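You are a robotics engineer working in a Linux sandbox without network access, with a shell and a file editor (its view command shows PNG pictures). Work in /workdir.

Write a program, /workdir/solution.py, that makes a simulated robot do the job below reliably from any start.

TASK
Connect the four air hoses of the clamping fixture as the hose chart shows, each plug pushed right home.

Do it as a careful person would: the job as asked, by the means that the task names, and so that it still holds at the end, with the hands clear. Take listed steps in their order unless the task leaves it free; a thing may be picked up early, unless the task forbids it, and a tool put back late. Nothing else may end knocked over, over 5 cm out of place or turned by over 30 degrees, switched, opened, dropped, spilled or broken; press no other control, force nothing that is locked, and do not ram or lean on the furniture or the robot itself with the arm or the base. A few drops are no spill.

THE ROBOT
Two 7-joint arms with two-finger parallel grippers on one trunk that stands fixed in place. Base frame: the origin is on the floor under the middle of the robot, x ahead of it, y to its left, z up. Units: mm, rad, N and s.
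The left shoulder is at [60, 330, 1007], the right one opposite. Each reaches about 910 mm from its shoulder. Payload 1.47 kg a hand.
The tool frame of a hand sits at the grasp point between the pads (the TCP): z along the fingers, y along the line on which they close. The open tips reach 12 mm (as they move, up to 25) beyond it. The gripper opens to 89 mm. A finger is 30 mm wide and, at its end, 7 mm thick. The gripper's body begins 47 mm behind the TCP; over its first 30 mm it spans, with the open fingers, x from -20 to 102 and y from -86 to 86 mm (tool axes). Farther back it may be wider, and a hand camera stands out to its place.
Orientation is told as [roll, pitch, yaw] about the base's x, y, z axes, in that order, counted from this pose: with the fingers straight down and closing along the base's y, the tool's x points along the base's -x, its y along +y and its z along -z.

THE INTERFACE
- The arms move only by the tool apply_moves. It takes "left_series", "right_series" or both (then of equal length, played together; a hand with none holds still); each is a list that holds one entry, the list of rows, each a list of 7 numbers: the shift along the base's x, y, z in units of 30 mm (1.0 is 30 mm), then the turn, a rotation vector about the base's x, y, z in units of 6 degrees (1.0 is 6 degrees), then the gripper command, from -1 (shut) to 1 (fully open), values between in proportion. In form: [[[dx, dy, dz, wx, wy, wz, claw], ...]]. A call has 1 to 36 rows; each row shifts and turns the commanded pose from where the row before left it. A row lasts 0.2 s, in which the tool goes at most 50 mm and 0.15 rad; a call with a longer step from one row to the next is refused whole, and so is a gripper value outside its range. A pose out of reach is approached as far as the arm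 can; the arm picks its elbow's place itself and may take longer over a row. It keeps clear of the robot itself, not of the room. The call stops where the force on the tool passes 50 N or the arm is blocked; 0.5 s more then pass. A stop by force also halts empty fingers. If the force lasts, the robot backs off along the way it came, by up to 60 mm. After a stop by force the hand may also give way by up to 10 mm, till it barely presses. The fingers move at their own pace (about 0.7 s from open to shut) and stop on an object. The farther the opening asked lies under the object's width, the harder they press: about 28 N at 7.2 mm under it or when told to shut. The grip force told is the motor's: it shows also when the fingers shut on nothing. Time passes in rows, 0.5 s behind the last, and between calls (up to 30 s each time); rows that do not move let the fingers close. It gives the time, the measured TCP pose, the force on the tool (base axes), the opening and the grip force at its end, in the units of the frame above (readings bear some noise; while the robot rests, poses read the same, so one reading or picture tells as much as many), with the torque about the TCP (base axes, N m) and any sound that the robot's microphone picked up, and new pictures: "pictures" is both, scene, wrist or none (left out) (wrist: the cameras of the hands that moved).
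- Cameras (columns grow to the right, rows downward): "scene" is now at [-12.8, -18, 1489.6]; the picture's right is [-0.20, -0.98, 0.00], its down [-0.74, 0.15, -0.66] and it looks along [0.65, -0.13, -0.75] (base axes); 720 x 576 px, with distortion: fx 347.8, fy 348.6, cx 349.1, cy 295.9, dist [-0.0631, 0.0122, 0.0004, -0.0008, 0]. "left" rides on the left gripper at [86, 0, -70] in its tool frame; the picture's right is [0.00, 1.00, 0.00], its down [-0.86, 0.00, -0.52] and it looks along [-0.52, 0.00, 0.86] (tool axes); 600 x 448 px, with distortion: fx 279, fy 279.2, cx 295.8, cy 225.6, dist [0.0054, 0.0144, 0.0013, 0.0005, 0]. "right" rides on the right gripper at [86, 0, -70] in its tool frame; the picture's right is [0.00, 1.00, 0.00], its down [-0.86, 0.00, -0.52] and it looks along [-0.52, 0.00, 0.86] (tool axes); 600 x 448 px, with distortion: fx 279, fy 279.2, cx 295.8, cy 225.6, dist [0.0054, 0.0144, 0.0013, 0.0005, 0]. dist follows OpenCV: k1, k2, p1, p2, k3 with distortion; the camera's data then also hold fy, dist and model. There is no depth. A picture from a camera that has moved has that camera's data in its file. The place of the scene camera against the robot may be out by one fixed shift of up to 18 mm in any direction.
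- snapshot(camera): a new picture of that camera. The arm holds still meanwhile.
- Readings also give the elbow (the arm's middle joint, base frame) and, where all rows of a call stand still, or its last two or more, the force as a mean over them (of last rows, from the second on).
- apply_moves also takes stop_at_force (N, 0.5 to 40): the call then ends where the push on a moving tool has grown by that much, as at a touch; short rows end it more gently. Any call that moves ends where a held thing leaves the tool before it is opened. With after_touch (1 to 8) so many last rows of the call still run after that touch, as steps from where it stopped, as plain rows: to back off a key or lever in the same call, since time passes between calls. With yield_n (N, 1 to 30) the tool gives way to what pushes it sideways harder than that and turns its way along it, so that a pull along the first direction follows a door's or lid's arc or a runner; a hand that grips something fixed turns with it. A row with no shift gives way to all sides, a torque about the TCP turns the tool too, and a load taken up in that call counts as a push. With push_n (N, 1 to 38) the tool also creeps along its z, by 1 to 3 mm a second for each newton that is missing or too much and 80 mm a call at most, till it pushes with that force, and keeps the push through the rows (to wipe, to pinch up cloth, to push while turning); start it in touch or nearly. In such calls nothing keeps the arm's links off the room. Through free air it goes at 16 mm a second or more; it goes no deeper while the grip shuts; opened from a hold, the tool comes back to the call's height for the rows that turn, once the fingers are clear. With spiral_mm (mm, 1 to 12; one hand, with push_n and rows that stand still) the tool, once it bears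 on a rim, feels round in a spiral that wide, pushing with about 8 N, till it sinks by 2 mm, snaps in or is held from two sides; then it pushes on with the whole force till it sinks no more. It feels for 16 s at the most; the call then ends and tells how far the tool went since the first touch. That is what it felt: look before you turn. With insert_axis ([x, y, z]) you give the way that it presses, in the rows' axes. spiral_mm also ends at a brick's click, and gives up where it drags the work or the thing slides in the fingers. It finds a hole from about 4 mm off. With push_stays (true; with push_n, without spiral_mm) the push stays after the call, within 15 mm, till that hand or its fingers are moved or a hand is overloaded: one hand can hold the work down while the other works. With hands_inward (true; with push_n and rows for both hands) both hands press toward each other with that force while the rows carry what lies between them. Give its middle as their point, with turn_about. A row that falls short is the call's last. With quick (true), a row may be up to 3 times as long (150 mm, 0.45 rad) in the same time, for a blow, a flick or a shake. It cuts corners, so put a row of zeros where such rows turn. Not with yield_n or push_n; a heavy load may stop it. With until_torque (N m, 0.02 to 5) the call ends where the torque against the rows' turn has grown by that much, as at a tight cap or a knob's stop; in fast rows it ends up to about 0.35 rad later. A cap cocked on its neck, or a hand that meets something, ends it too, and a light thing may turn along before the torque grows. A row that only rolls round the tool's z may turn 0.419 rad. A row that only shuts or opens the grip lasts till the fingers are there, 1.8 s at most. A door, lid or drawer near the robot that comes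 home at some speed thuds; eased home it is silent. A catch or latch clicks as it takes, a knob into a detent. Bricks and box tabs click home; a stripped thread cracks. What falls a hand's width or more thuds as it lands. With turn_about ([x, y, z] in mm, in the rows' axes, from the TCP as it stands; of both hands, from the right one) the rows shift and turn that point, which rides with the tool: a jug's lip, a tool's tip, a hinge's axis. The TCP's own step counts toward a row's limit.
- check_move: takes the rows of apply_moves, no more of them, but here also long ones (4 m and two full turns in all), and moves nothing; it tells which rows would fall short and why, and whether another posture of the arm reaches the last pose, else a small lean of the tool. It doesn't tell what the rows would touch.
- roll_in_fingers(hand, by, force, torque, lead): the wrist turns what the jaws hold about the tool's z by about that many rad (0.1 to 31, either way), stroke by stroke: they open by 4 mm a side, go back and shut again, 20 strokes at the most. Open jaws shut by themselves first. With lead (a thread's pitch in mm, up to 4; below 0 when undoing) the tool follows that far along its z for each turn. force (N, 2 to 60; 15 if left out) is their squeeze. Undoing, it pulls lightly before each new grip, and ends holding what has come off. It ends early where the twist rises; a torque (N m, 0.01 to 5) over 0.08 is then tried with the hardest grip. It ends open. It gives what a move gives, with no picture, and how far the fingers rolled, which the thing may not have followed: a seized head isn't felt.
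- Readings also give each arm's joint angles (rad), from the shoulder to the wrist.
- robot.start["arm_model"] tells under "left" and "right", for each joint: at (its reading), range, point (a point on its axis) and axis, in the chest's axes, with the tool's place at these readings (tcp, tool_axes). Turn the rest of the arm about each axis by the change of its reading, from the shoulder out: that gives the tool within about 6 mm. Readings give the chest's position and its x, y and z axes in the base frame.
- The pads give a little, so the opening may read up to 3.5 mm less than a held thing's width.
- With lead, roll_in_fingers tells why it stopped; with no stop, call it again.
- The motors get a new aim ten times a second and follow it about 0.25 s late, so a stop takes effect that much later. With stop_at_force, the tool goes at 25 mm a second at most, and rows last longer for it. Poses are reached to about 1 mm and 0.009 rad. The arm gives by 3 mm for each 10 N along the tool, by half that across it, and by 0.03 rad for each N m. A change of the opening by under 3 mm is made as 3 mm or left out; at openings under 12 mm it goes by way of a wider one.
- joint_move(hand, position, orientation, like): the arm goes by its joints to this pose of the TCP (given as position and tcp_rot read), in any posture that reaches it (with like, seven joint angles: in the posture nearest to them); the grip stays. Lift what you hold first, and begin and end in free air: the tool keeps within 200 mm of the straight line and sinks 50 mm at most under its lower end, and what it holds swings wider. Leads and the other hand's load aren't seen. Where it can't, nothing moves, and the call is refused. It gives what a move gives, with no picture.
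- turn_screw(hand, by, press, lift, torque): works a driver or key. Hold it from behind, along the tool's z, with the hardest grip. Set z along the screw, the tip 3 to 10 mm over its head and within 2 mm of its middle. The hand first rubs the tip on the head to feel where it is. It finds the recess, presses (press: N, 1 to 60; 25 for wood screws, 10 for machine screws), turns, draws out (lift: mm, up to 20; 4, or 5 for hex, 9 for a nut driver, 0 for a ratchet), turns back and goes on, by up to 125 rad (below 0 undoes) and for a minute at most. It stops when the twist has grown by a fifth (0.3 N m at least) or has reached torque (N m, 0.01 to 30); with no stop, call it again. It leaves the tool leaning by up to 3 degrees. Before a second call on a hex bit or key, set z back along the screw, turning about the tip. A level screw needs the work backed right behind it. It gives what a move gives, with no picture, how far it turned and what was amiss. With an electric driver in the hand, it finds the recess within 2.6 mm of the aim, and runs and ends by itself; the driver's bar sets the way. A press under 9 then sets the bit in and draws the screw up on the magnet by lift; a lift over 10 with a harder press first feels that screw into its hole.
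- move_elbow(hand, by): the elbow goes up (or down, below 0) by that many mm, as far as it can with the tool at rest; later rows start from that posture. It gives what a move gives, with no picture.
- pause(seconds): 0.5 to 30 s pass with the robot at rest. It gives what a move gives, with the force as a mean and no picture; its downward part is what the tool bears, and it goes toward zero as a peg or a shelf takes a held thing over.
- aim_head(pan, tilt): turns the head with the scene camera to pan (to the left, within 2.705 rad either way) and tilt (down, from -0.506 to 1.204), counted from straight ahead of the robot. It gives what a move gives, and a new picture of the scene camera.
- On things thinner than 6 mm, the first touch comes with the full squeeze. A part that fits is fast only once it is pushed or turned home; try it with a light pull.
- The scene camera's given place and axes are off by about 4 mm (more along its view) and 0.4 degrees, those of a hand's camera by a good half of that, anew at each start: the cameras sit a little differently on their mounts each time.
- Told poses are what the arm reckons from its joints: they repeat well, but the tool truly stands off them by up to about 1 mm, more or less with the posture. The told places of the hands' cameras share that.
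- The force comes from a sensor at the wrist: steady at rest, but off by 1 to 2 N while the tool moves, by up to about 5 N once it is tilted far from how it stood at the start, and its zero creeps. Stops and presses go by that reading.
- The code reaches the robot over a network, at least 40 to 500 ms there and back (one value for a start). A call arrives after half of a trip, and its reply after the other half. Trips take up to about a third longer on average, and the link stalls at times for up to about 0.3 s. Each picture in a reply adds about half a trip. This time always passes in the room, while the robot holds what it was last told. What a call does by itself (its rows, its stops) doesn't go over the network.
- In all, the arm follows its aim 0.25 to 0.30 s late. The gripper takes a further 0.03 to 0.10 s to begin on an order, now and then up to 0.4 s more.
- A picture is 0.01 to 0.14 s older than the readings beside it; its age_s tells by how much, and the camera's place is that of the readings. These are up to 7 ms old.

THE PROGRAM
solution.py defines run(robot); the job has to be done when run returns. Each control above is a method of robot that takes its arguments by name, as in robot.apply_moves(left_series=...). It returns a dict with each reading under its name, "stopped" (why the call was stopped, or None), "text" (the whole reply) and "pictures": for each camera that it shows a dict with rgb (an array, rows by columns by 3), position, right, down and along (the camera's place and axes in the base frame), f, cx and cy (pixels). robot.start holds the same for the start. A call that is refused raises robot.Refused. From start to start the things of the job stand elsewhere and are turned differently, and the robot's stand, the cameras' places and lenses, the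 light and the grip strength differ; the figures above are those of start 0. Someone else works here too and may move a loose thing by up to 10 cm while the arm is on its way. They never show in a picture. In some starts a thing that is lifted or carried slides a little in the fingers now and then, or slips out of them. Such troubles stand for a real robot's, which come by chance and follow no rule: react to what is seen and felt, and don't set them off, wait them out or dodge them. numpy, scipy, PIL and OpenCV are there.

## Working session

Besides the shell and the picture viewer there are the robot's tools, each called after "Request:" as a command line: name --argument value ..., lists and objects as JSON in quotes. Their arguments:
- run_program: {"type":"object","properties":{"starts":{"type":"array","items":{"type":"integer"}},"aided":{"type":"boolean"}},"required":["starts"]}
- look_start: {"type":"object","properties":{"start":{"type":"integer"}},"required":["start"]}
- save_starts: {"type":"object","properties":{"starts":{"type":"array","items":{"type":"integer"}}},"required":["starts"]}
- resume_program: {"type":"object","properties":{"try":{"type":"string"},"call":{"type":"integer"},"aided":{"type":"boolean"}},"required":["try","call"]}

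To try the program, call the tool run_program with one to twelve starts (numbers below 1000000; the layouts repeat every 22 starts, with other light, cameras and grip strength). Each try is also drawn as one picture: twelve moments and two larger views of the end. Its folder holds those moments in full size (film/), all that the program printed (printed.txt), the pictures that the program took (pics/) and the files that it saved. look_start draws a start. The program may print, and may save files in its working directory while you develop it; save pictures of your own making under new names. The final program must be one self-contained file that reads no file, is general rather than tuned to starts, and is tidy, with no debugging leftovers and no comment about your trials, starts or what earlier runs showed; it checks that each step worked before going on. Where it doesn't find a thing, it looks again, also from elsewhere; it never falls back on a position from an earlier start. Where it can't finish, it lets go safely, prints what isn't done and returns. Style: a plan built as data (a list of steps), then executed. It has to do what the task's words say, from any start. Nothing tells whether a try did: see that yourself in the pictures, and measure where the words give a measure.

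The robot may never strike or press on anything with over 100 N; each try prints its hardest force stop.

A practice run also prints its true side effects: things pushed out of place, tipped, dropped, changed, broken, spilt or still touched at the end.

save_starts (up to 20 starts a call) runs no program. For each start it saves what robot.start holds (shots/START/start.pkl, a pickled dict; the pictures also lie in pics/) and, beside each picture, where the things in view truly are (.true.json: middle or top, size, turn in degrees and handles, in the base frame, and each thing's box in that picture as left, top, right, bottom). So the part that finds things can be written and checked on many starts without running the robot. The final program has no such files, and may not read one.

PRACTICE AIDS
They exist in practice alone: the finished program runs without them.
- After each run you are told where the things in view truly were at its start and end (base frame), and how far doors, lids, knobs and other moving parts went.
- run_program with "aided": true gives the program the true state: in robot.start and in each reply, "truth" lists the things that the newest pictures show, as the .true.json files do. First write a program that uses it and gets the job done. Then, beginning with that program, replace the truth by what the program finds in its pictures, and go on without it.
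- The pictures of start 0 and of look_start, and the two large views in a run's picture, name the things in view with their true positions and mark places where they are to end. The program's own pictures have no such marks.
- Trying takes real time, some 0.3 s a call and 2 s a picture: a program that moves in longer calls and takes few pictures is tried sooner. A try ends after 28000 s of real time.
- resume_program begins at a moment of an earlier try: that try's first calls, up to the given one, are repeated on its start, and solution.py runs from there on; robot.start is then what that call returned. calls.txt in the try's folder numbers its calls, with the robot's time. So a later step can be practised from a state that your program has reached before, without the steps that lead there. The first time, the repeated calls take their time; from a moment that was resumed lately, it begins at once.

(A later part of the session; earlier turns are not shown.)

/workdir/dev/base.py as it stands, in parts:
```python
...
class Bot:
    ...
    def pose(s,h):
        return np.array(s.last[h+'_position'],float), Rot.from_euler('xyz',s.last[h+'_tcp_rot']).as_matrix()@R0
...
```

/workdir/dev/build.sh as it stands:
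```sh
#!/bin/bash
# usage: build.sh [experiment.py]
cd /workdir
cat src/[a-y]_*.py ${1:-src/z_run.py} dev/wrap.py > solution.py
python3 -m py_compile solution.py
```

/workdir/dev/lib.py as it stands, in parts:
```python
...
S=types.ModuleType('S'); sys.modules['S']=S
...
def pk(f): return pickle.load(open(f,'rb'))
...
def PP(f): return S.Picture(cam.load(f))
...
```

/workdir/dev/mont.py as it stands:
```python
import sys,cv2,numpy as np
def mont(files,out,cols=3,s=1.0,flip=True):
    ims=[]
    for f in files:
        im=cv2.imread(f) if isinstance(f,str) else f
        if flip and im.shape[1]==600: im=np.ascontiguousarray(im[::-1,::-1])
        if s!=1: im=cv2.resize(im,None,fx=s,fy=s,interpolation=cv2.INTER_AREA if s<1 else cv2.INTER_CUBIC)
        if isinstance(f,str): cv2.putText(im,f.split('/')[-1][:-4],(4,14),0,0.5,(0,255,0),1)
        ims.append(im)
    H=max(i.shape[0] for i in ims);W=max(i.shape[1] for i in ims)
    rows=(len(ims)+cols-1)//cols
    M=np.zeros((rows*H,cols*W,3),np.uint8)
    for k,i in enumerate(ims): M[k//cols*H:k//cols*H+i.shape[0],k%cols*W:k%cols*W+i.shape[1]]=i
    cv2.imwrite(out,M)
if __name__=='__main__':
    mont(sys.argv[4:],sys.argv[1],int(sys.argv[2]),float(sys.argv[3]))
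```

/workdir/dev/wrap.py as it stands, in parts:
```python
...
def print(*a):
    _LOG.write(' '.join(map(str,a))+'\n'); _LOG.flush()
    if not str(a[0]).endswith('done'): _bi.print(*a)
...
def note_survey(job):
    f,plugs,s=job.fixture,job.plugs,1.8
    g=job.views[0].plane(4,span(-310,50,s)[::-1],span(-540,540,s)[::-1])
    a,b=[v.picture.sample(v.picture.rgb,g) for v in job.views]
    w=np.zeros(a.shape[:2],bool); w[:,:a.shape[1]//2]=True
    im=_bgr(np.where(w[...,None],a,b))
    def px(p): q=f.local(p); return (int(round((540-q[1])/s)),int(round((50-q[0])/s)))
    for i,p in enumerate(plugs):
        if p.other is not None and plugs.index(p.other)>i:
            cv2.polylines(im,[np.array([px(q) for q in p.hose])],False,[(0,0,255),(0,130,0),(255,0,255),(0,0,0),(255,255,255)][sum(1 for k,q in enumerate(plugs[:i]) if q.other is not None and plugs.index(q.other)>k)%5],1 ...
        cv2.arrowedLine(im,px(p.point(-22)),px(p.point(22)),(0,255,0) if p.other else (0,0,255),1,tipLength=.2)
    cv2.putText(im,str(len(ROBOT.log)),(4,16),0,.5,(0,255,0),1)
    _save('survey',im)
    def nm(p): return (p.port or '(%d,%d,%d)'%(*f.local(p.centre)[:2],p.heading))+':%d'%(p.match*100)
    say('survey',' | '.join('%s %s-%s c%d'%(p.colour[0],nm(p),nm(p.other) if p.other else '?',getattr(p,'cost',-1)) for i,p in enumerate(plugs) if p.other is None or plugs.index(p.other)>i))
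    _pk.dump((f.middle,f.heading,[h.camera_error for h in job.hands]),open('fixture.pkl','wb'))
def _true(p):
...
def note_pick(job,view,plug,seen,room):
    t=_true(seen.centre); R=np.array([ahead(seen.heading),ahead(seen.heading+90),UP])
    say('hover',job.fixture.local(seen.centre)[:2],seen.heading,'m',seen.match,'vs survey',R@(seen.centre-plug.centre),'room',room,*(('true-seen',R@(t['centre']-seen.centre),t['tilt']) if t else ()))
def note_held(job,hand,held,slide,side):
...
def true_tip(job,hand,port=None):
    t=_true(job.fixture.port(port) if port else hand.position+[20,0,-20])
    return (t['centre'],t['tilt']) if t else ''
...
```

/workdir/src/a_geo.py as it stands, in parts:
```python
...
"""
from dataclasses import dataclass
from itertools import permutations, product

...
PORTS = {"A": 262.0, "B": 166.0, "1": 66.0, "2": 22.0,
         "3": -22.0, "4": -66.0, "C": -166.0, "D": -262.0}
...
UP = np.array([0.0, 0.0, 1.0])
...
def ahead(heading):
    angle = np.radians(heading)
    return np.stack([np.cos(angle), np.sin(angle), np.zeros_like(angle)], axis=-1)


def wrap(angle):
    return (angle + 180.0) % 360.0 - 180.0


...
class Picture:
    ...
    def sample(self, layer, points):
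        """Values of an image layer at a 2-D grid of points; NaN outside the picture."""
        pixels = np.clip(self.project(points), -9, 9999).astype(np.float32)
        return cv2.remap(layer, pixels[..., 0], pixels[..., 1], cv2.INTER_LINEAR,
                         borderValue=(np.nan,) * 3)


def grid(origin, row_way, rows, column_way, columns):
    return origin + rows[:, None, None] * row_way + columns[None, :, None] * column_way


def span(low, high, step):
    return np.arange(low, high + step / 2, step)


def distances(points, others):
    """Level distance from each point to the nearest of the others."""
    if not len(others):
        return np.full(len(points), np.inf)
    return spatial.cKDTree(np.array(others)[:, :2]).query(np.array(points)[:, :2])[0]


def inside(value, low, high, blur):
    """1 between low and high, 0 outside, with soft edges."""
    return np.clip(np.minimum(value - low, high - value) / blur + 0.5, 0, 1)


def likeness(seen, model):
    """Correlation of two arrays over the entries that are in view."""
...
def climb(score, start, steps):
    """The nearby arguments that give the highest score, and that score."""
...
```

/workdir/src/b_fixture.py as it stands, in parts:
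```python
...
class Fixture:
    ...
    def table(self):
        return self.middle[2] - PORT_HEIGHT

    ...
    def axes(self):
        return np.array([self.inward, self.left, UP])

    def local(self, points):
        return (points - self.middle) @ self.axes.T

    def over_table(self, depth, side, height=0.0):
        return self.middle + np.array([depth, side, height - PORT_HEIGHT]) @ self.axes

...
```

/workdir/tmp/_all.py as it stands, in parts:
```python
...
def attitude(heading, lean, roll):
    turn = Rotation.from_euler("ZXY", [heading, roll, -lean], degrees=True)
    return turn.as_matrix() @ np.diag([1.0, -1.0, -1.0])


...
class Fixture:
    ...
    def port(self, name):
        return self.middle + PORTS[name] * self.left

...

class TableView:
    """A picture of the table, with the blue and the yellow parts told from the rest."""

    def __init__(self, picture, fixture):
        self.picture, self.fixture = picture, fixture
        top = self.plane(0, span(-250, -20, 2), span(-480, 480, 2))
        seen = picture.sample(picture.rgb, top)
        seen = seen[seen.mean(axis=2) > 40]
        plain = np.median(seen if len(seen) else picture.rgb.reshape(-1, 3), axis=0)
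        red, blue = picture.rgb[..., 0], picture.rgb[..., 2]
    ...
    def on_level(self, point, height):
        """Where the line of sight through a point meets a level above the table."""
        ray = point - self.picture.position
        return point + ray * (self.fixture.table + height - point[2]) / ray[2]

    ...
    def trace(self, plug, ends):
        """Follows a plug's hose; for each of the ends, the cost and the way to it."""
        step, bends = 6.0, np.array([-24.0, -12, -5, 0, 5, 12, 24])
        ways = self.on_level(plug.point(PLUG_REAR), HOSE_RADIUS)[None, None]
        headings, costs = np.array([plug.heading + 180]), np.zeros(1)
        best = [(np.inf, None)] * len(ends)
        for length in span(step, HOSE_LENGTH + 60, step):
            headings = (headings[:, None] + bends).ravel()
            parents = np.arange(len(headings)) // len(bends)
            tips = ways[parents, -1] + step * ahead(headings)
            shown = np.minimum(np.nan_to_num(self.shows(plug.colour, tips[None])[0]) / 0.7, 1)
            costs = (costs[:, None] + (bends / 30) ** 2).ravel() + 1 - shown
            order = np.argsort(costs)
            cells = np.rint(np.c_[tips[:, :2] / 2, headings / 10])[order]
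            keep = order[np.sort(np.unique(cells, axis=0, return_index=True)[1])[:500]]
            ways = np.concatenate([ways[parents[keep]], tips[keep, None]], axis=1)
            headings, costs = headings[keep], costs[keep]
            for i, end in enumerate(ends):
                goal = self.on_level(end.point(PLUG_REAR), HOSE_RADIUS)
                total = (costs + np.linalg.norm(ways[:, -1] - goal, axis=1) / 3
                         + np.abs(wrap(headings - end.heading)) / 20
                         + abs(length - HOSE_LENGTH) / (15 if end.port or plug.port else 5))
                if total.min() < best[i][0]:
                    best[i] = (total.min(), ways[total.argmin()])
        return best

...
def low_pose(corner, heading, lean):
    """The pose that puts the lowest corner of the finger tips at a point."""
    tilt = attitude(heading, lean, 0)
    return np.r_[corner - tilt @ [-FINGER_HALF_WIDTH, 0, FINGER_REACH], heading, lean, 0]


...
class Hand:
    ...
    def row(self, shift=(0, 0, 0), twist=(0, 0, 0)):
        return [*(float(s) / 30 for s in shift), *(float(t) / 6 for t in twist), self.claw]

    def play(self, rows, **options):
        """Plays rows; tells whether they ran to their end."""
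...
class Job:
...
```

```bash
cd /workdir && cat > tmp/t.py <<'E'
import sys; sys.path.insert(0,'dev')
from lib import *
from scipy.spatial.transform import Rotation
L=pk('runs/021_start0/log.pkl')
for h,a,b in (('left',297,311),('right',333,349),('left',371,384),('right',432,447)):
  print()
  for i in range(a,b):
    n,kw,r=L[i-1]
    turn = Rotation.from_euler("xyz", r[h+"_tcp_rot"]) * Rotation.from_euler("z", np.pi)
    hd, roll, pitch = turn.as_euler("ZXY", degrees=True)
    T=[t for t in r.get('truth') or [] if 'plug' in t['name']]
    t=min(T,key=lambda t:np.linalg.norm(np.array(t['centre'])-r[h+'_position'])) if T else {}
    print(i,np.array(r[h+'_position']),'hd %.1f lean %.1f roll %.1f'%(hd,-pitch,roll),np.array(r.get(h+'_mean force',[0,0,0])),np.array(r[h+'_moment']),t.get('centre'),t.get('tilt'),t.get('yaw'),r[h+'_finger_force'])
E
python3 tmp/t.py
```

```text
297 [635.5  46.5 808.2] hd 0.3 lean 20.0 roll 0.2 [ 0.18 -0.2  -0.12] [0.05 0.06 0.  ] [653.0, 46.0, 787.0] 87 -105.0 27.5
298 [645.4  45.4 808.6] hd 0.3 lean 20.1 roll 0.2 [0 0 0] [ 0.05  0.05 -0.01] [663.0, 45.0, 788.0] 87 -104.0 27.5
299 [645.4  45.3 808.7] hd 0.1 lean 19.9 roll 0.2 [-4.52  0.09  1.96] [ 0.04  0.09 -0.01] [663.0, 45.0, 788.0] 87 -105.0 27.7
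300 [645.7  45.3 808.9] hd 0.2 lean 19.7 roll 0.2 [-8.8   0.81  3.51] [0.06 0.12 0.02] [663.0, 45.0, 788.0] 87 -106.0 28.1
301 [645.8  45.3 809. ] hd 0.1 lean 19.6 roll 0.3 [-12.27   1.3    5.54] [0.06 0.14 0.03] [663.0, 45.0, 788.0] 87 -106.0 28.3
302 [650.4  45.2 808.5] hd -0.1 lean 19.8 roll 0.1 [-11.78   0.47   4.81] [ 0.    0.11 -0.06] [668.0, 45.0, 788.0] 88 -100.0 27.6
303 [650.8  45.3 808.5] hd -0.2 lean 19.7 roll 0.0 [-7.5  -2.03  2.56] [ 0.    0.13 -0.08] [669.0, 45.0, 788.0] 88 -100.0 27.7
304 [651.2  45.5 808.6] hd -0.2 lean 19.6 roll 0.0 [-10.1   -2.14   3.34] [ 0.02  0.15 -0.06] [669.0, 45.0, 788.0] 88 -101.0 27.7
305 [652.1  45.4 808.7] hd -0.3 lean 19.4 roll 0.0 [-13.97  -1.71   4.56] [ 0.03  0.2  -0.05] [670.0, 45.0, 788.0] 88 -102.0 28.2
306 [652.5  45.4 808.7] hd -0.3 lean 19.3 roll 0.1 [-16.36  -1.59   5.24] [ 0.03  0.25 -0.05] [670.0, 45.0, 788.0] 88 -102.0 27.8
307 [653.   45.5 808.8] hd -0.5 lean 19.0 roll 0.1 [-18.49  -1.99   4.61] [ 0.    0.31 -0.07] [670.0, 45.0, 788.0] 87 -103.0 27.2
308 [653.4  45.6 808.7] hd -0.6 lean 18.8 roll 0.1 [-22.46  -1.45   5.96] [ 0.01  0.37 -0.05] [671.0, 45.0, 788.0] 88 -102.0 28.2
309 [657.3  45.8 808.4] hd -0.6 lean 19.1 roll -0.1 [-16.89  -3.8    3.32] [-0.06  0.25 -0.12] [675.0, 45.0, 787.0] 88 -99.0 28.7
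310 [657.   45.4 807.9] hd 0.1 lean 20.0 roll 0.0 [0 0 0] [-0.04  0.09 -0.09] [675.0, 45.0, 787.0] 89 -94.0 27.8

333 [ 638.9 -285.8  808.2] hd 0.6 lean 20.2 roll 0.0 [-0.05 -0.01  0.09] [-0.03  0.03 -0.01] [655.0, -286.0, 787.0] 91 -92.0 27.8
334 [ 648.7 -285.   808.4] hd 0.6 lean 20.2 roll 0.0 [0 0 0] [-0.04  0.07 -0.01] [665.0, -285.0, 786.0] 91 -94.0 27.8
335 [ 648.7 -285.1  808.5] hd 0.7 lean 20.1 roll 0.0 [-5.37  0.02  1.86] [-0.01  0.08 -0.01] [665.0, -285.0, 787.0] 91 -93.0 27.7
336 [ 649.1 -285.   808.5] hd 0.7 lean 19.9 roll 0.0 [-9.94 -0.1   3.58] [-0.03  0.13 -0.02] [665.0, -285.0, 786.0] 91 -93.0 28.1
337 [ 650.3 -285.1  808.1] hd 0.8 lean 19.7 roll 0.0 [-13.07  -0.3    4.36] [0.01 0.15 0.  ] [666.0, -285.0, 786.0] 91 -94.0 27.6
338 [ 653.6 -284.8  808.2] hd 0.7 lean 19.8 roll 0.0 [-8.97 -0.63  1.42] [ 0.    0.14 -0.01] [669.0, -285.0, 786.0] 91 -95.0 27.9
339 [ 653.8 -284.8  808.4] hd 0.7 lean 19.6 roll 0.0 [-14.24  -0.37   3.55] [0.01 0.19 0.  ] [669.0, -285.0, 787.0] 91 -94.0 27.8
340 [ 654.1 -284.8  808.4] hd 0.7 lean 19.4 roll 0.0 [-16.42  -0.42   4.44] [0.   0.21 0.  ] [670.0, -285.0, 787.0] 91 -94.0 27.4
341 [ 654.7 -285.   808.2] hd 0.8 lean 19.3 roll 0.0 [-19.73  -0.4    5.84] [-0.01  0.27 -0.01] [670.0, -285.0, 786.0] 91 -95.0 27.6
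342 [ 655.3 -285.   807.6] hd 0.8 lean 18.9 roll -0.1 [-23.91  -0.36   6.7 ] [-0.04  0.38 -0.03] [670.0, -285.0, 786.0] 92 -99.0 28.0
343 [ 655.5 -285.   807.5] hd 0.9 lean 18.7 roll 0.0 [-25.48  -0.35   5.97] [-0.02  0.41 -0.01] [671.0, -285.0, 786.0] 92 -99.0 27.6
344 [ 656.1 -285.1  807.7] hd 0.9 lean 18.4 roll -0.1 [-28.68  -0.07   5.7 ] [-0.01  0.49  0.  ] [671.0, -285.0, 786.0] 93 -100.0 28.0
345 [ 656.6 -285.2  807.7] hd 0.9 lean 18.0 roll 0.0 [-31.84   0.1    4.34] [-0.01  0.57 -0.01] [671.0, -285.0, 786.0] 93 -100.0 28.1
346 [ 656.9 -285.   807.5] hd 0.9 lean 17.8 roll -0.0 [-33.8    0.     3.99] [ 0.01  0.67 -0.04] [671.0, -285.0, 786.0] 93 -100.0 27.8
347 [ 660.9 -285.2  808. ] hd 0.9 lean 17.7 roll 0.1 [-27.45   0.89   0.57] [ 0.05  0.77 -0.03] [675.0, -285.0, 786.0] 92 -98.0 27.6
348 [ 660.2 -284.8  807.6] hd 0.5 lean 19.7 roll 0.1 [0 0 0] [ 0.02  0.3  -0.04] [675.0, -285.0, 786.0] 93 -100.0 28.0

371 [635.5 141.5 808.2] hd 0.2 lean 19.9 roll 0.3 [ 0.16 -0.36 -0.15] [0.05 0.06 0.02] [653.0, 142.0, 787.0] 90 -90.0 27.6
372 [647.9 141.6 806.6] hd 0.7 lean 19.8 roll 0.3 [0 0 0] [0.04 0.1  0.01] [665.0, 142.0, 786.0] 94 -83.0 27.4
373 [648.  141.6 806.8] hd 0.7 lean 19.5 roll 0.3 [-4.81 -0.18 -0.3 ] [0.04 0.17 0.02] [665.0, 142.0, 786.0] 94 -83.0 27.7
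374 [648.5 141.6 806.8] hd 0.7 lean 19.4 roll 0.3 [-8.27  0.78  0.88] [0.06 0.19 0.06] [665.0, 142.0, 786.0] 93 -83.0 27.9
375 [648.9 141.7 806.4] hd 0.6 lean 19.2 roll 0.3 [-11.04   0.73   1.82] [0.07 0.23 0.06] [666.0, 142.0, 786.0] 94 -82.0 27.8
376 [649.5 141.6 806.4] hd 0.5 lean 19.0 roll 0.3 [-13.32   0.21   1.93] [0.07 0.27 0.05] [666.0, 142.0, 785.0] 94 -82.0 27.9
377 [652.2 141.8 806.8] hd 0.3 lean 19.1 roll 0.2 [-10.57  -1.23   0.79] [0.05 0.29 0.01] [669.0, 142.0, 786.0] 94 -83.0 28.0
378 [652.5 141.7 806.8] hd 0.4 lean 18.8 roll 0.3 [-15.01  -0.39   2.24] [0.04 0.37 0.01] [669.0, 142.0, 786.0] 94 -83.0 28.5
379 [653.1 141.9 807. ] hd 0.2 lean 18.5 roll 0.3 [-17.79  -1.64   0.82] [ 0.02  0.42 -0.02] [669.0, 142.0, 786.0] 94 -83.0 27.7
380 [653.2 141.8 807.1] hd 0.2 lean 18.3 roll 0.3 [-21.03  -0.78   1.82] [0.02 0.49 0.01] [669.0, 142.0, 786.0] 94 -83.0 28.3
381 [654.1 141.9 807.5] hd 0.2 lean 18.1 roll 0.4 [-23.06  -0.88   1.93] [0.03 0.54 0.01] [670.0, 142.0, 786.0] 94 -84.0 27.8
382 [656.1 142.1 808.7] hd 0.1 lean 18.0 roll 0.3 [-21.88  -1.82   0.16] [ 0.02  0.57 -0.02] [670.0, 142.0, 786.0] 93 -84.0 27.8
383 [655.6 142.  808.7] hd 0.5 lean 19.6 roll 0.2 [0 0 0] [ 0.07  0.15 -0.01] [670.0, 142.0, 786.0] 93 -84.0 28.4

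432 [ 641.3 -379.1  809.7] hd 0.4 lean 20.3 roll -0.3 [-0.04  0.13  0.08] [-0.03  0.02 -0.02] [656.0, -379.0, 789.0] 91 -85.0 27.8
433 [ 651.  -381.4  808.3] hd 0.1 lean 19.6 roll -0.3 [0 0 0] [-0.09  0.13 -0.11] [665.0, -382.0, 787.0] 90 -91.0 27.7
434 [ 651.1 -381.3  808.4] hd -0.0 lean 19.4 roll -0.3 [-5.89 -1.84 -0.32] [-0.07  0.13 -0.09] [665.0, -382.0, 787.0] 89 -93.0 27.4
435 [ 651.6 -381.4  808.3] hd 0.1 lean 19.2 roll -0.3 [-9.28 -1.1   1.21] [-0.09  0.18 -0.08] [666.0, -382.0, 787.0] 89 -94.0 28.1
436 [ 654.4 -381.6  808.2] hd 0.3 lean 19.3 roll -0.2 [-7.68 -0.42  0.88] [-0.06  0.12 -0.05] [669.0, -382.0, 787.0] 89 -93.0 27.8
437 [ 655.1 -381.9  808.3] hd 0.3 lean 19.1 roll -0.2 [-11.99   0.02   2.49] [-0.04  0.18 -0.03] [669.0, -382.0, 787.0] 89 -94.0 28.2
438 [ 655.6 -382.1  808.2] hd 0.3 lean 19.1 roll -0.1 [-15.56   1.56   4.93] [-0.01  0.17  0.01] [670.0, -382.0, 787.0] 89 -93.0 28.3
439 [ 656.5 -382.2  807.3] hd 0.5 lean 19.0 roll 0.0 [-18.66   2.48   6.08] [0.01 0.24 0.02] [670.0, -382.0, 786.0] 92 -80.0 27.9
440 [ 656.8 -382.1  806.9] hd 0.5 lean 18.8 roll 0.0 [-23.07   2.35   7.71] [0.01 0.32 0.04] [670.0, -382.0, 786.0] 92 -76.0 28.0
441 [ 657.  -382.1  806.8] hd 0.4 lean 18.6 roll 0.0 [-24.69   1.66   7.13] [0.02 0.35 0.03] [670.0, -382.0, 786.0] 93 -74.0 27.8
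442 [ 657.5 -381.8  806.3] hd 0.3 lean 18.3 roll 0.0 [-28.52   1.46   7.29] [0.01 0.43 0.01] [671.0, -382.0, 786.0] 94 -71.0 27.5
443 [ 658.  -381.8  806.3] hd 0.3 lean 18.1 roll 0.0 [-29.84   1.53   5.35] [0.   0.48 0.01] [671.0, -382.0, 786.0] 94 -71.0 27.8
444 [ 658.4 -381.9  806.4] hd 0.2 lean 17.7 roll 0.0 [-35.11   1.64   7.52] [0.   0.61 0.01] [671.0, -382.0, 786.0] 93 -72.0 27.8
445 [ 661.3 -381.9  806.7] hd 0.2 lean 17.6 roll -0.1 [-33.37   0.37   4.59] [-0.07  0.65 -0.03] [674.0, -382.0, 786.0] 93 -77.0 27.8
446 [ 660.8 -381.8  806.3] hd 0.1 lean 19.1 roll -0.3 [0 0 0] [-0.01  0.4  -0.1 ] [674.0, -382.0, 786.0] 93 -76.0 28.0
```

```bash
cd /workdir && cat > dev/x_press.py <<'E'

LAW=dict(hold=1.0,gz=0.5,gm=0.0,gp=0.0,step=2.0)
def run(robot):
    hand=Hand(robot,'right'); hand.claw=-1
    job=Job.__new__(Job); job.fixture=Fixture(np.array([683,-119.7,786.8]),0.0)
    bore=job.fixture.port('C')+[5,0,0]; rest=np.array([-.05,0,.09]),np.array([-.03,.03,-.01])
    axes,start=job.fixture.axes,hand.position
    lead,steer,twist=np.zeros(3),np.zeros(3),np.zeros(3)
    aim=attitude(*hand.pose[3:])
    for _ in range(40):
        step=LAW['step']*(lead/lead[0] if lead[0]>3 else np.array([1.,0,0]))+steer
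        before=hand.position
        hand.play([hand.row(step@axes/2,twist/2)]*2+[hand.row()]*2)
        lead+=step-axes@(hand.position-before)
        force,lever=axes@(hand.force-rest[0]),axes@(bore-hand.position)/1000
        bending=axes@(hand.moment-rest[1])-np.cross(lever,force)
        steer=np.clip([0,.5*force[1],LAW['gz']*force[2]+LAW['gm']*bending[1]/lever[0]],-3,3)
        aim=Rotation.from_rotvec([0,LAW['gp']*bending[1],0],degrees=True).as_matrix()@aim
        twist=LAW['hold']*Rotation.from_matrix(aim@attitude(*hand.pose[3:]).T).as_rotvec(degrees=True)
        gone=(hand.position-start)@axes[0]
        _bi.print('%.1f'%gone,force,'M %.2f %.2f'%tuple(bending[1:]),lead,hand.pose[2:],true_tip(job,hand),'SNAP' if hand.snapped else '',hand.stopped or '')
        if hand.snapped or hand.stopped or -force[0]>38 or gone>16: break
E
dev/build.sh dev/x_press.py
```

```text
(no output)
```

Request:
resume_program --try "runs/021_start0" --call 334 --aided true

```text
start 0: the program ran to its end; ended at 626 s after 11 calls; force stops 0; side effects: airfx plug c is still touched; picture: runs/022_start0/film.png
truly, at the start (base frame, mm): blue air hose middle [601.0, -53.0, 743.0]; blue hose plug middle [595.0, 167.0, 748.0], turned -178.0 degrees; blue hose plug middle [607.0, -273.0, 748.0], turned 1.0 degrees; yellow air hose middle [536.0, 71.0, 743.0]; yellow hose plug middle [538.0, 291.0, 748.0], turned -1.0 degrees; yellow hose plug middle [533.0, -149.0, 748.0], turned 180.0 degrees; blue air hose middle [492.0, -313.0, 743.0]; blue hose plug middle [497.0, -93.0, 748.0], turned 179.0 degrees; blue hose plug middle [488.0, -533.0, 748.0], turned -1.0 degrees; yellow air hose middle [553.0, -184.0, 743.0]; yellow hose plug middle [591.0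, 32.0, 748.0], turned -10.0 degrees; yellow hose plug middle [515.0, -401.0, 748.0], turned 171.0 degrees
truly, at the end (base frame, mm): blue air hose middle [489.0, 74.0, 757.0]; blue hose plug middle [675.0, 45.0, 787.0], turned -94.0 degrees; blue hose plug middle [477.0, 45.0, 748.0], turned -78.0 degrees; yellow air hose middle [480.0, -1.0, 747.0]; yellow hose plug middle [535.0, 210.0, 748.0], turned -16.0 degrees; yellow hose plug middle [472.0, -214.0, 748.0], turned -166.0 degrees; blue air hose middle [565.0, -221.0, 764.0]; blue hose plug middle [674.0, -142.0, 787.0], turned -84.0 degrees; blue hose plug middle [675.0, -285.0, 787.0], turned -91.0 degrees; yellow air hose middle [529.0, -168.0, 745.0]; yellow hose plug middle [533.0, 52.0, 748.0], turned 3.0 degrees; yellow hose plug middle [493.0, -383.0, 748.0], turned 167.0 degrees; hose chart middle [926.0, 11.0, 873.0], turned -94.0 degrees
0.0 [-5.3  0.   1.8] M 0.01 0.00 [ 2.   0.1 -0.1] [808.3   0.7  20.1   0. ] ([665.0, -285.0, 787.0], 91)  
0.5 [-8.8  0.2  1.8] M 0.01 -0.00 [3.5 0.  0.7] [808.4   0.7  19.8   0. ] ([665.0, -285.0, 787.0], 91)  
1.0 [-11.6  -0.2   1.6] M 0.00 0.03 [ 5.  -0.3  2.1] [808.3   0.3  20.   -0.2] ([666.0, -285.0, 786.0], 91)  
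4.0 [-7.6  0.3 -2.4] M -0.03 0.03 [ 4.  -0.2  3.4] [808.6   0.6  20.1   0. ] ([669.0, -285.0, 787.0], 91)  
4.5 [-11.2  -0.8  -1.2] M -0.01 0.03 [ 5.5 -0.2  3.9] [808.7   0.5  20.    0. ] ([669.0, -285.0, 787.0], 91)  
4.8 [-13.5   0.   -1.7] M 0.01 0.04 [ 7.2 -0.2  4.9] [808.5   0.7  20.2   0.1] ([669.0, -285.0, 787.0], 91)  
5.6 [-18.4  -0.8  -0.9] M 0.01 0.04 [ 8.4 -0.4  4.9] [808.9   0.7  19.9   0. ] ([670.0, -285.0, 787.0], 91)  
5.9 [-20.7  -0.7  -0.2] M 0.02 0.03 [10.1 -0.9  5.6] [809.    0.7  19.8   0. ] ([670.0, -285.0, 787.0], 90)  
6.3 [-23.6   0.3  -1.1] M -0.04 0.04 [11.7 -1.5  7. ] [808.6   0.6  20.2   0. ] ([671.0, -285.0, 787.0], 91)  
6.7 [-26.5  -0.7  -0.4] M -0.04 0.05 [13.3 -1.9  7.3] [809.    0.8  19.8  -0.1] ([671.0, -285.0, 787.0], 90)  
11.1 [-21.3   1.3  -2.5] M -0.00 -0.05 [10.9 -2.3  8.2] [808.9   0.6  20.1  -0.1] ([675.0, -285.0, 787.0], 90) SNAP
```

```bash
cd /workdir
cat > tmp/t.py <<'E'
import sys,os; sys.path.insert(0,'dev')
from lib import *
L=pk('runs/021_start0/log.pkl')
snaps=[i+1 for i,(n,kw,r) in enumerate(L) if n=='snapshot']
fs=sorted(f for f in glob.glob('runs/021_start0/pics/*.png') if not os.path.basename(f).startswith('000'))
M=dict(zip(snaps,fs)); print({k:os.path.basename(v)[:-4] for k,v in M.items()})
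ims=[cv2.imread(M[k]) for k in (134,136,188,40,294,368)]
ims=[np.ascontiguousarray(i[::-1,::-1]) if 0 else i for i in ims]
mont(ims,'tmp/a.png',2,1,flip=False)
E
python3 tmp/t.py
```

```text
{3: '003_left', 4: '004_right', 11: '014_left', 19: '025_right', 26: '033_left', 28: '036_right', 32: '041_right', 40: '052_right', 47: '061_left', 49: '063_right', 53: '069_right', 69: '088_left', 71: '090_right', 75: '095_right', 83: '105_right', 90: '113_left', 92: '115_right', 96: '120_right', 112: '138_left', 114: '141_right', 118: '145_left', 134: '163_left', 136: '165_right', 140: '170_right', 144: '174_left', 146: '176_right', 150: '181_left', 152: '183_right', 156: '187_right', 160: '192_left', 162: '194_right', 166: '198_left', 168: '200_right', 172: '205_right', 176: '209_left', 178: '211_right', 182: '216_left', 184: '218_right', 188: '222_right', 204: '240_left', 206: '242_right', 210: '246_right', 214: '251_left', 216: '253_right', 220: '257_left', 222: '259_right', 226: '264_right', 242: '281_left', 244: '283_right', 248: '288_right', 256: '296_right', 278: '319_right', 280: '322_left', 282: '324_right', 286: '328_left', 294: '337_left', 314: '357_left', 316: '360_left', 318: '362_right', 322: '366_right', 330: '375_right', 352: '397_right', 354: '400_left', 356: '402_right', 360: '406_left', 368: '414_left', 387: '434_left', 409: '457_left', 411: '459_left', 413: '461_right', 417: '465_right', 425: '474_right', 450: '500_right', 452: '502_left', 454: '504_right'}
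```

View /workdir/tmp/a.png

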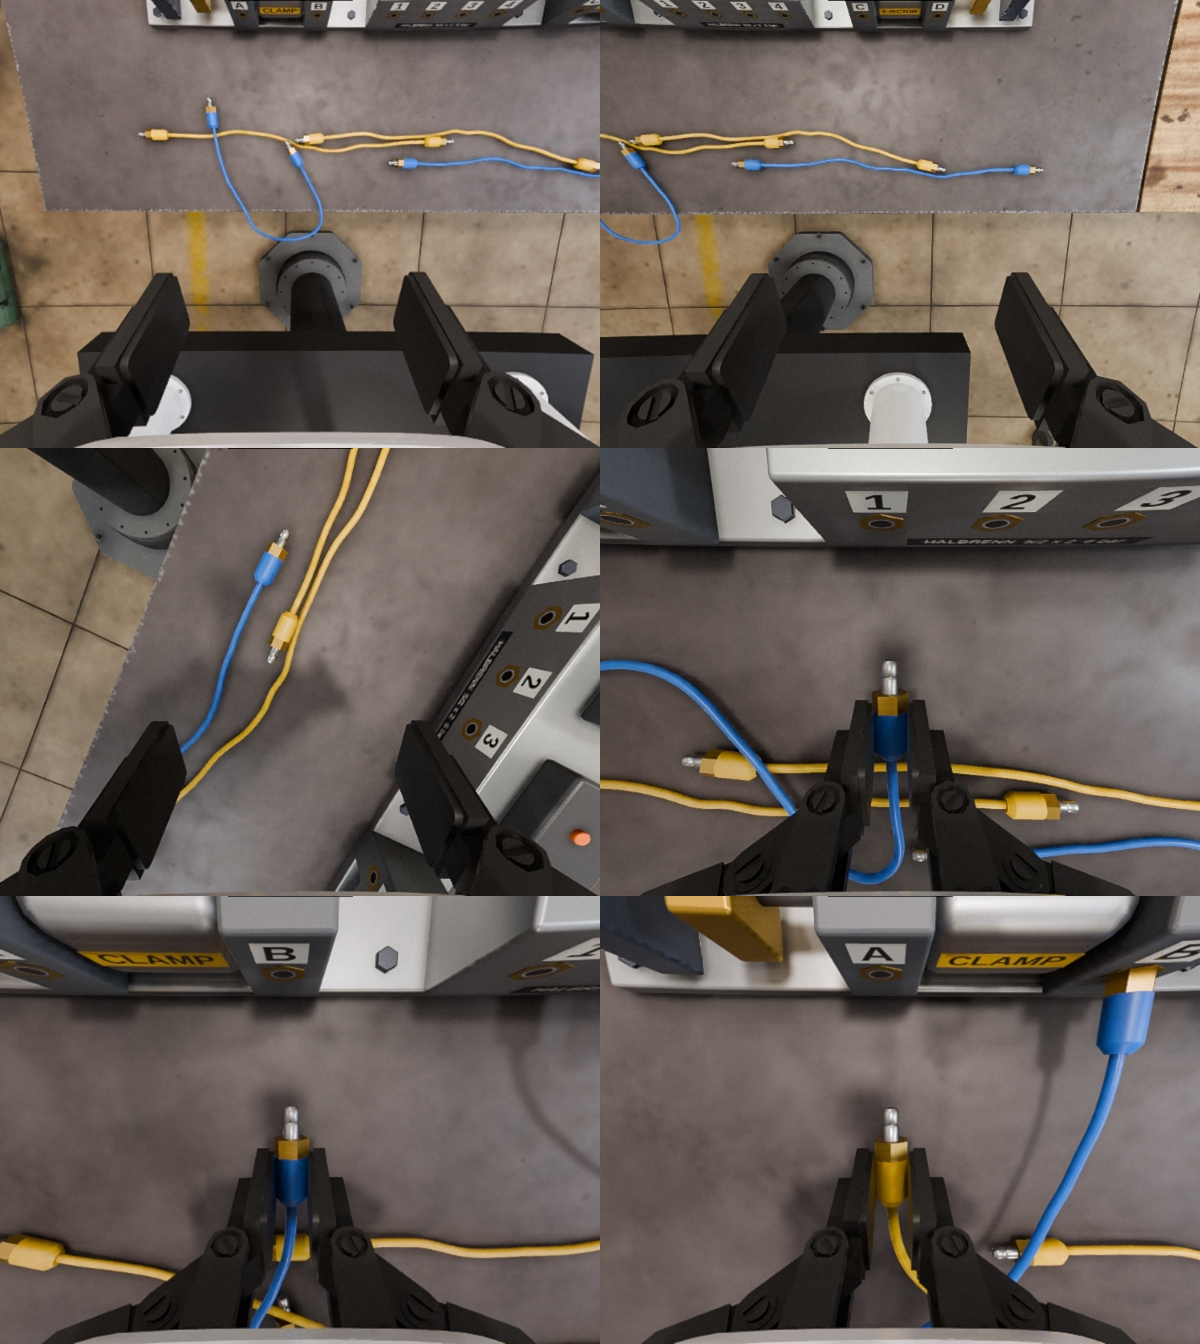

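```bash
cd /workdir && cp -r src src_v1 && cat > src/d_hoses.py <<'E'

# ------------------------------------------------------------------ plugs and hoses

# A plug, along its axis from its middle.
PLUG_RADIUS, PLUG_TIP, PLUG_SHOULDER, PLUG_REAR = 8.0, 22.0, 8.0, -22.0
HOSE_RADIUS, HOSE_LENGTH, HOSE_STEP = 3.0, 400.0, 6.0
COLOURS = ("blue", "yellow")


@dataclass(eq=False)
class Plug:
    colour: str
    centre: np.ndarray
    heading: float
    match: float
    view: "TableView"
    port: str = None
    other: "Plug" = None
    hose: np.ndarray = None

    def point(self, along):
        return self.centre + np.multiply.outer(along, ahead(self.heading))

    def overlaps(self, plug):
        body = span(-18, 6, 6)
        rise = np.abs(self.centre[2] - plug.centre[2])
        return distances(self.point(body), plug.point(body)).min() < 9 + rise / 2


def plug_pattern(front):
    """Points on a plug's upper side and round it, their share of colour, and each flank."""
    a, b = np.meshgrid(span(-38, 20, 1), span(-12, 12, 1), indexing="ij")
    radius = np.interp(a, [-22.5, -22, -18, 8, 8.5], [HOSE_RADIUS, 5, 8, 8, 0])
    height = np.sqrt(np.maximum(radius ** 2 - b ** 2, 0))
    shown = inside(b, -radius, radius, 1.5) * inside(a, -99, front, 1.5)
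    flanks = [side * b > np.maximum(radius - 1, 3) for side in (1, -1)]
    return np.stack([a, b, height], axis=-1), shown, flanks


# The brass hexagon in front of the sleeve passes for yellow.
PLUG_PATTERNS = {"blue": plug_pattern(0.0), "yellow": plug_pattern(PLUG_SHOULDER)}


class TableView:
    """A picture of the table, with the blue and the yellow parts told from the rest."""

    def __init__(self, picture, fixture):
        self.picture, self.fixture = picture, fixture
        top = self.plane(0, span(-250, -20, 2), span(-480, 480, 2))
        seen = picture.sample(picture.rgb, top)
        seen = seen[seen.mean(axis=2) > 40]
        plain = np.median(seen if len(seen) else picture.rgb.reshape(-1, 3), axis=0)
        red, blue = picture.rgb[..., 0], picture.rgb[..., 2]
        lit = np.clip((red / plain[0] - 0.7) / 0.4, 0, 1)
        self.layers = {"yellow": (red - blue - (plain[0] - plain[2]) - 10) * lit,
                       "blue": blue * plain[0] / plain[2] - red - 15}
        for colour, layer in self.layers.items():
            seen = picture.sample(layer, top)
            full = np.percentile(seen[seen > 30], 75) if (seen > 30).sum() > 50 else 70.0
            self.layers[colour] = np.clip(layer / np.float32(full), 0, 1)
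        blue = blue * plain[0] / plain[2]
        self.tint = (red - blue) / (red + blue + 20)

    def plane(self, height, depths, sides):
        fixture = self.fixture
        return grid(fixture.over_table(0, 0, height), fixture.inward, depths, fixture.left, sides)

    def shows(self, colour, points):
        return self.picture.sample(self.layers[colour], points)

    def on_level(self, point, height):
        """Where the line of sight through a point meets a level above the table."""
        ray = point - self.picture.position
        return point + ray * (self.fixture.table + height - point[2]) / ray[2]

    def plug_likeness(self, colour, centre, heading):
        """How well a plug fits here; a hose of its colour may lie along one flank."""
        points, shown, flanks = PLUG_PATTERNS[colour]
        seen = self.shows(colour, centre + points @ level_axes(heading))
        filled = np.nan_to_num(seen[19:37, 8:17]).mean()
        one_sided = max(likeness(seen[~flank], shown[~flank]) for flank in flanks)
        return max(likeness(seen, shown), one_sided - 0.1) * min(1.0, filled / 0.65)

    def fit_plug(self, colour, centre, heading):
        def score(x):
            return self.plug_likeness(colour, np.array([x[0], x[1], centre[2]]), x[2])

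        (x, y, heading), match = climb(score, [centre[0], centre[1], heading], [2, 2, 6])
        return Plug(colour, np.array([x, y, centre[2]]), wrap(heading), match, self)

    def fit_held_plug(self, colour, centre, heading):
        """The place of a plug that lies in the shade of the fingers, and how well it fits."""
        points, shown, _ = PLUG_PATTERNS["yellow"]
        sleeve = PLUG_PATTERNS["blue"][1] * (2 if colour == "blue" else 0)
        axes, tint = level_axes(heading), np.clip(self.tint, -0.4, 0.4)

        def score(x):
            seen = self.picture.sample(tint, centre + (points[14:] + [x[0], x[1], 0]) @ axes)
            return likeness(seen, (shown - sleeve)[14:])

        shift, match = climb(score, max(product(span(-12, 12, 2), [0]), key=score), [1, 1])
        return centre + shift @ axes[:2], match

    @cached_property
    def seated_plugs(self):
        plugs = []
        for name in PORTS:
            home = self.fixture.port(name) - PLUG_SHOULDER * self.fixture.inward
            plug = max((self.fit_plug(colour, home, self.fixture.heading) for colour in COLOURS),
                       key=lambda plug: plug.match)
            depth, side, _ = self.fixture.axes @ (plug.centre - home)
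            straight = abs(wrap(plug.heading - self.fixture.heading)) < 20
            if plug.match > 0.65 and straight and -16 < depth < 8 and abs(side) < 7:
                plugs.append(replace(plug, port=name))
        return plugs

    def lying_plugs(self, colour):
        """All that looks like a plug on the table, some of it both ways round."""
        ground = self.plane(PLUG_RADIUS, span(-300, 16, 2), span(-680, 680, 2))
        thick = ndimage.gaussian_filter(np.nan_to_num(self.shows(colour, ground)), 2.5)
        fits, headings = [], span(0, 345, 15)
        for spot in ground[(thick == ndimage.maximum_filter(thick, 5)) & (thick > 0.5)]:
            matches = [self.plug_likeness(colour, spot + 9 * ahead(h), h) for h in headings]
            best = headings[np.argmax(matches)]
            fits += [self.fit_plug(colour, spot + 9 * ahead(h), h)
                     for h in (best, best + 180) if max(matches) > 0.45]
        found = [replace(p, centre=self.on_level(p.centre, PLUG_RADIUS)) for p in self.seated_plugs]
        for plug in sorted(fits, key=lambda p: -p.match):
            if plug.match > 0.62 and not any(
                    p.port or p.match > plug.match + 0.12 or abs(wrap(p.heading - plug.heading)) < 40
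                    for p in found if p.overlaps(plug)):
                found.append(plug)
        return [plug for plug in found if not plug.port]

    def trace(self, plug, ends):
        """Follows a plug's hose; for each of the ends, the cost and the way to it."""
        bends = np.array([-24.0, -12, -5, 0, 5, 12, 24])
        ways = self.on_level(plug.point(PLUG_REAR), HOSE_RADIUS)[None, None]
        headings, costs = np.array([plug.heading + 180]), np.zeros(1)
        best = [(np.inf, None)] * len(ends)
        for length in span(HOSE_STEP, HOSE_LENGTH + 60, HOSE_STEP):
            headings = (headings[:, None] + bends).ravel()
            parents = np.arange(len(headings)) // len(bends)
            tips = ways[parents, -1] + HOSE_STEP * ahead(headings)
            shown = np.minimum(np.nan_to_num(self.shows(plug.colour, tips[None])[0]) / 0.7, 1)
            costs = (costs[:, None] + (bends / 30) ** 2).ravel() + 1 - shown
            order = np.argsort(costs)
            cells = np.rint(np.c_[tips[:, :2] / 2, headings / 10])[order] @ [1e8, 1e4, 1]
            keep = order[np.sort(np.unique(cells, return_index=True)[1])[:500]]
            ways = np.concatenate([ways[parents[keep]], tips[keep, None]], axis=1)
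            headings, costs = headings[keep], costs[keep]
            for i, end in enumerate(ends):
                goal = self.on_level(end.point(PLUG_REAR), HOSE_RADIUS)
                total = (costs + np.linalg.norm(ways[:, -1] - goal, axis=1) / 3
                         + np.abs(wrap(headings - end.heading)) / 20
                         + abs(length - HOSE_LENGTH) / (15 if end.port or plug.port else 5))
                if total.min() < best[i][0]:
                    best[i] = (total.min(), ways[total.argmin()])
        return best

    def links(self, colour):
        """The likely hoses of a colour, each as its cost, its two plugs and its way."""
        plugs = [p for p in self.seated_plugs if p.colour == colour] + self.lying_plugs(colour)
        for plug in plugs:
            ends = [end for end in plugs if not end.overlaps(plug)]
            for end, (cost, way) in zip(ends, self.trace(plug, ends)):
                cost += 20 * (2 - plug.match - end.match)
                if cost < 40:
                    yield cost, plug, end, way

    def clutter(self, plug=None, with_hose=False):
        """Points of the table that blue or yellow things cover, but for the given plug."""
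        ground = self.plane(HOSE_RADIUS, span(-300, -4, 1.5), span(-600, 600, 1.5))
        points = ground[sum(self.shows(colour, ground) for colour in COLOURS) > 0.45]
        own = [(plug.point(span(-20, 6, 2)), PLUG_RADIUS + 2.5)] if plug else []
        own += [(plug.hose, HOSE_RADIUS + 4.5)] if with_hose else []
        for centres, radius in own:
            rays = points - self.picture.position
            misses = np.linalg.norm(np.cross(rays[:, None], centres - self.picture.position), axis=2)
            points = points[misses.min(axis=1) > radius * np.linalg.norm(rays, axis=1)]
        return points


def find_plugs(views):
    """The plugs in several views; each is linked with its hose's other end, or is in a port."""
    def same(plug, other):
        return plug.port == other.port if plug.port or other.port else plug.overlaps(other)

    def apart(links):
        return not any(same(p, q) for a, b in combinations(links, 2) for p in a[1:3] for q in b[1:3])

    plugs = []
    for colour in COLOURS:
        links = [link for view in views for link in view.links(colour)]
        choices = [choice for count in (0, 1, 2) for choice in combinations(links, count)]
        for cost, plug, end, way in min(filter(apart, choices),
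                                        key=lambda choice: sum(link[0] - 40 for link in choice)):
            plug.other, plug.hose, end.other, end.hose = end, way, plug, way[::-1]
            plug.cost = end.cost = cost  #DBG
            plugs += [plug, end]
    for plug in (plug for view in views for plug in view.seated_plugs):
        if not any(same(plug, other) for other in plugs):
            plugs.append(plug)
    return plugs
E
python3 - <<'E'
import re
s=open('src/a_geo.py').read()
s=s.replace("from dataclasses import dataclass\nfrom itertools import permutations, product","from dataclasses import dataclass, replace\nfrom functools import cached_property\nfrom itertools import combinations, permutations, product")
s=s.replace('''def wrap(angle):''','''def level_axes(heading):
    return np.array([ahead(heading), ahead(heading + 90), UP])


def wrap(angle):''')
open('src/a_geo.py','w').write(s)
s=open('src/b_fixture.py').read()
s=s.replace("return np.array([self.inward, self.left, UP])","return level_axes(self.heading)")
open('src/b_fixture.py','w').write(s)
E
cat > tmp/t.py <<'E'
import sys,os,time; sys.path.insert(0,'dev')
from lib import *
D='runs/021_start0/'
L=pk(D+'log.pkl'); mid,hd,errs=pk(D+'fixture.pkl'); f=S.Fixture(mid,hd)
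snaps=[i+1 for i,(n,kw,r) in enumerate(L) if n=='snapshot']
fs=sorted(x for x in glob.glob(D+'pics/*.png') if not os.path.basename(x).startswith('000'))
M=dict(zip(snaps,fs))
from scipy.spatial.transform import Rotation
def pic(k,fix=0):
    p=PP(M[k]); h='left' if 'left' in M[k] else 'right'; r=L[k-2][2]
    turn=Rotation.from_euler("xyz", r[h+"_tcp_rot"]) * Rotation.from_euler("z", np.pi)
    R=turn.as_matrix()@np.diag([1,-1,-1.]); p.position+=R@(errs[h=='right']+np.array([-1.2,0,-.9])*fix); return p,r,h
def truth(k): return [t for t in L[k-1][2]['truth'] if 'plug' in t['name']]
for a,b in [(26,28),(47,49),(69,71),(90,92),(134,136),(144,146),(160,162),(176,178),(182,184),(214,216),(242,244),(354,356),(411,413),(452,454)]:
    t0=time.time(); views=[S.TableView(pic(k,1)[0],f) for k in (a,b)]; pl=S.find_plugs(views); T=truth(a)+truth(b)
    def nm(p): return (p.port or '(%d,%d,%d)'%(*f.local(p.centre)[:2],p.heading))+':%d e%.0f'%(p.match*100,min(np.linalg.norm((p.centre-t['centre'])[:2]) for t in T))
    print(b,'%.1fs'%(time.time()-t0),' | '.join('%s %s-%s c%d'%(p.colour[0],nm(p),nm(p.other) if p.other else '?',getattr(p,'cost',-1)) for i,p in enumerate(pl) if p.other is None or pl.index(p.other)>i))
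for k in (40,83,256,294,330,368,425):
    p,r,h=pic(k,1); t=min(truth(k),key=lambda t:np.linalg.norm(np.array(t['centre'])-r[h+'_position']))
    e=np.array(r[h+'_position'])+S.low_pose(np.zeros(3),0,20)[:3]*-1+[24,0,8]
    c,m=S.TableView(p,f).fit_held_plug(t['name'].split()[0],e,0.)
    print(k,h,t['name'],'slide',c-e,'true-seen',t['centre']-c,'%.2f'%m)
E
python3 tmp/t.py
```

```text
28 3.1s b (-86,289,91):97 e1-(-75,-145,-87):97 e4 c2 | b (-183,32,88):98 e2-(-193,-406,-90):98 e4 c2 | y (-147,-22,-90):93 e3-(-142,414,90):91 e1 c4 | y (-89,158,80):87 e3-(-166,-273,-100):95 e4 c4
49 2.3s b (-110,61,-11):94 e2-(-68,356,47):98 e1 c3 | b (-193,-406,-91):98 e4-(-184,33,88):98 e2 c2 | y (-189,-263,-107):96 e3-(-138,169,94):84 e4 c7 | y (-224,-669,87):64 e262-(-72,-652,89):73 e273 c38
71 1.9s b (-219,-78,-74):86 e12-(-104,312,58):98 e1 c6 | b (-184,33,87):98 e2-(-193,-405,-90):97 e4 c2 | y (-147,-23,-103):69 e4-(-142,413,89):90 e1 c12 | y (-190,-263,-106):95 e3-(-141,169,98):76 e3 c7
92 2.7s b (-100,317,39):97 e1-(-113,68,5):91 e3 c4 | b (-193,-406,-91):98 e3-(-184,32,87):96 e1 c2 | y (-146,-19,-99):72 e8-(-142,414,89):93 e1 c11 | y (-72,-653,90):73 e274-(-103,-639,85):65 e249 c35
136 2.7s b (-170,200,30):97 e0-(-111,323,7):96 e1 c4 | b (-184,30,88):98 e1-(-193,-408,-90):98 e4 c2 | y (-150,-22,-88):83 e3-(-142,414,89):90 e1 c7 | y (-148,178,96):72 e2-(-187,-256,-103):95 e4 c8
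146 2.6s b (-111,324,6):96 e2-(-170,201,30):97 e1 c4 | b (-184,30,88):98 e1-(-193,-408,-90):98 e3 c1 | y (-143,414,89):92 e1-(-149,35,-74):68 e36 c21 | y (-96,-598,96):62 e213-(-73,-667,-95):62 e285 c35
162 2.9s b (-111,324,6):96 e1-(-169,201,30):96 e1 c4 | b (-193,-408,-90):98 e4-(-183,31,88):98 e3 c2 | y (-149,-8,-97):70 e17-(-142,414,90):93 e1 c12 | y (5,-602,97):69 e279-(-19,-599,-2):68 e259 c28
178 2.7s b (-111,323,6):96 e2-(-170,199,30):97 e1 c4 | b (-184,30,88):98 e1-(-193,-408,-90):97 e4 c1 | y (-187,-256,-103):96 e3-(-148,178,96):74 e3 c7
184 3.0s b (-112,324,6):96 e2-(-170,201,30):97 e1 c4 | b (-193,-408,-90):98 e3-(-184,30,88):98 e2 c2 | y (-151,-20,-88):83 e5-(-143,414,90):92 e2 c7 | y (-187,-255,-102):93 e4-(-144,158,-46):66 e17 c20
216 3.8s b (-178,194,26):96 e2-(-103,317,3):96 e1 c5 | b (-179,31,85):84 e3-(-193,-408,-89):98 e2 c9 | y (-173,-52,-76):86 e4-(-125,377,82):94 e1 c6 | y (-191,-630,80):62 e220-(-22,-599,-2):71 e256 c28
244 3.8s b (-204,169,10):97 e0-(-126,262,-17):95 e0 c8 | b (-182,29,85):98 e1-(-193,-408,-89):98 e4 c1 | y (-147,178,94):87 e2-(-187,-257,-103):97 e3 c4 | y (-189,-626,79):62 e216-(6,-599,96):75 e277 c39
356 3.9s b (-203,167,6):96 e1-B:98 e2 c4 | b 3:95 e3-C:98 e2 c4 | y (-208,-88,-77):90 e2-(-145,333,74):95 e1 c5 | y (-188,-256,-103):95 e2-(-148,177,94):87 e2 c7
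413 4.2s b (-284,169,170):76 e20-B:98 e3 c15 | b 3:95 e3-C:98 e2 c5 | y (-212,-64,-95):92 e3-A:90 e2 c6 | y (-187,-256,-103):95 e3-(-147,167,92):80 e8 c8
454 4.6s b (-284,168,172):79 e19-B:98 e2 c15 | b C:98 e3-3:95 e3 c7 | y (-212,-64,-96):92 e3-A:89 e2 c6 | y D:91 e3-(-161,98,86):89 e3 c6
40 right blue hose plug slide [-1.04  0.54  0.  ] true-seen [-0.98 -0.44 -0.89] 0.95
83 right blue hose plug slide [-2.54  0.18  0.  ] true-seen [-0.89 -0.48 -1.29] 0.95
256 right blue hose plug slide [-1.29  0.39  0.  ] true-seen [-1.23 -0.89 -0.79] 0.94
294 left blue hose plug slide [ 0.82 -1.21  0.  ] true-seen [-1.85  1.11 -0.39] 0.95
330 right blue hose plug slide [-1.71  0.91  0.  ] true-seen [-1.11 -0.61 -0.69] 0.93
368 left yellow hose plug slide [-0.01 -0.91  0.  ] true-seen [-2.01  1.51 -0.19] 0.84
425 right yellow hose plug slide [-2.66  0.55  0.  ] true-seen [-0.96 -0.05 -0.69] 0.86
```

```bash
cd /workdir && python3 - <<'E'
s=open('tmp/t.py').read()
open('dev/r21.py','w').write(s[:s.index('for a,b in')])
E
cat > tmp/t.py <<'E'
exec(open('dev/r21.py').read())
ims=[]
for k in (26,69,90,134,136,144,146,160,162,176,178,182,184,188):
    v=S.TableView(pic(k,1)[0],f)
    for t in truth(k):
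        q=f.local(np.array(t['centre']))
        if t['name'].startswith('y') and -100<q[1]<250:
            c=np.array(t['centre']); h=90 if q[1]>100 else -90
            g=S.grid(c,S.ahead(h+90),S.span(-20,20,.4)[::-1],S.ahead(h),S.span(-45,32,.4))
            a=bgr(v.picture.sample(v.picture.rgb,g)); b=bgr(np.repeat(v.shows('yellow',g)[...,None]*255,3,2))
            p=v.fit_plug('yellow',c,h)
            cv2.putText(a,'%d %.2f'%(k,p.match),(2,10),0,.4,(0,255,0),1)
            ims.append(np.hstack([a,b]))
mont(ims[:24],'tmp/a.png',3,1,flip=False)
E
python3 tmp/t.py
```

```text
(no output)
```

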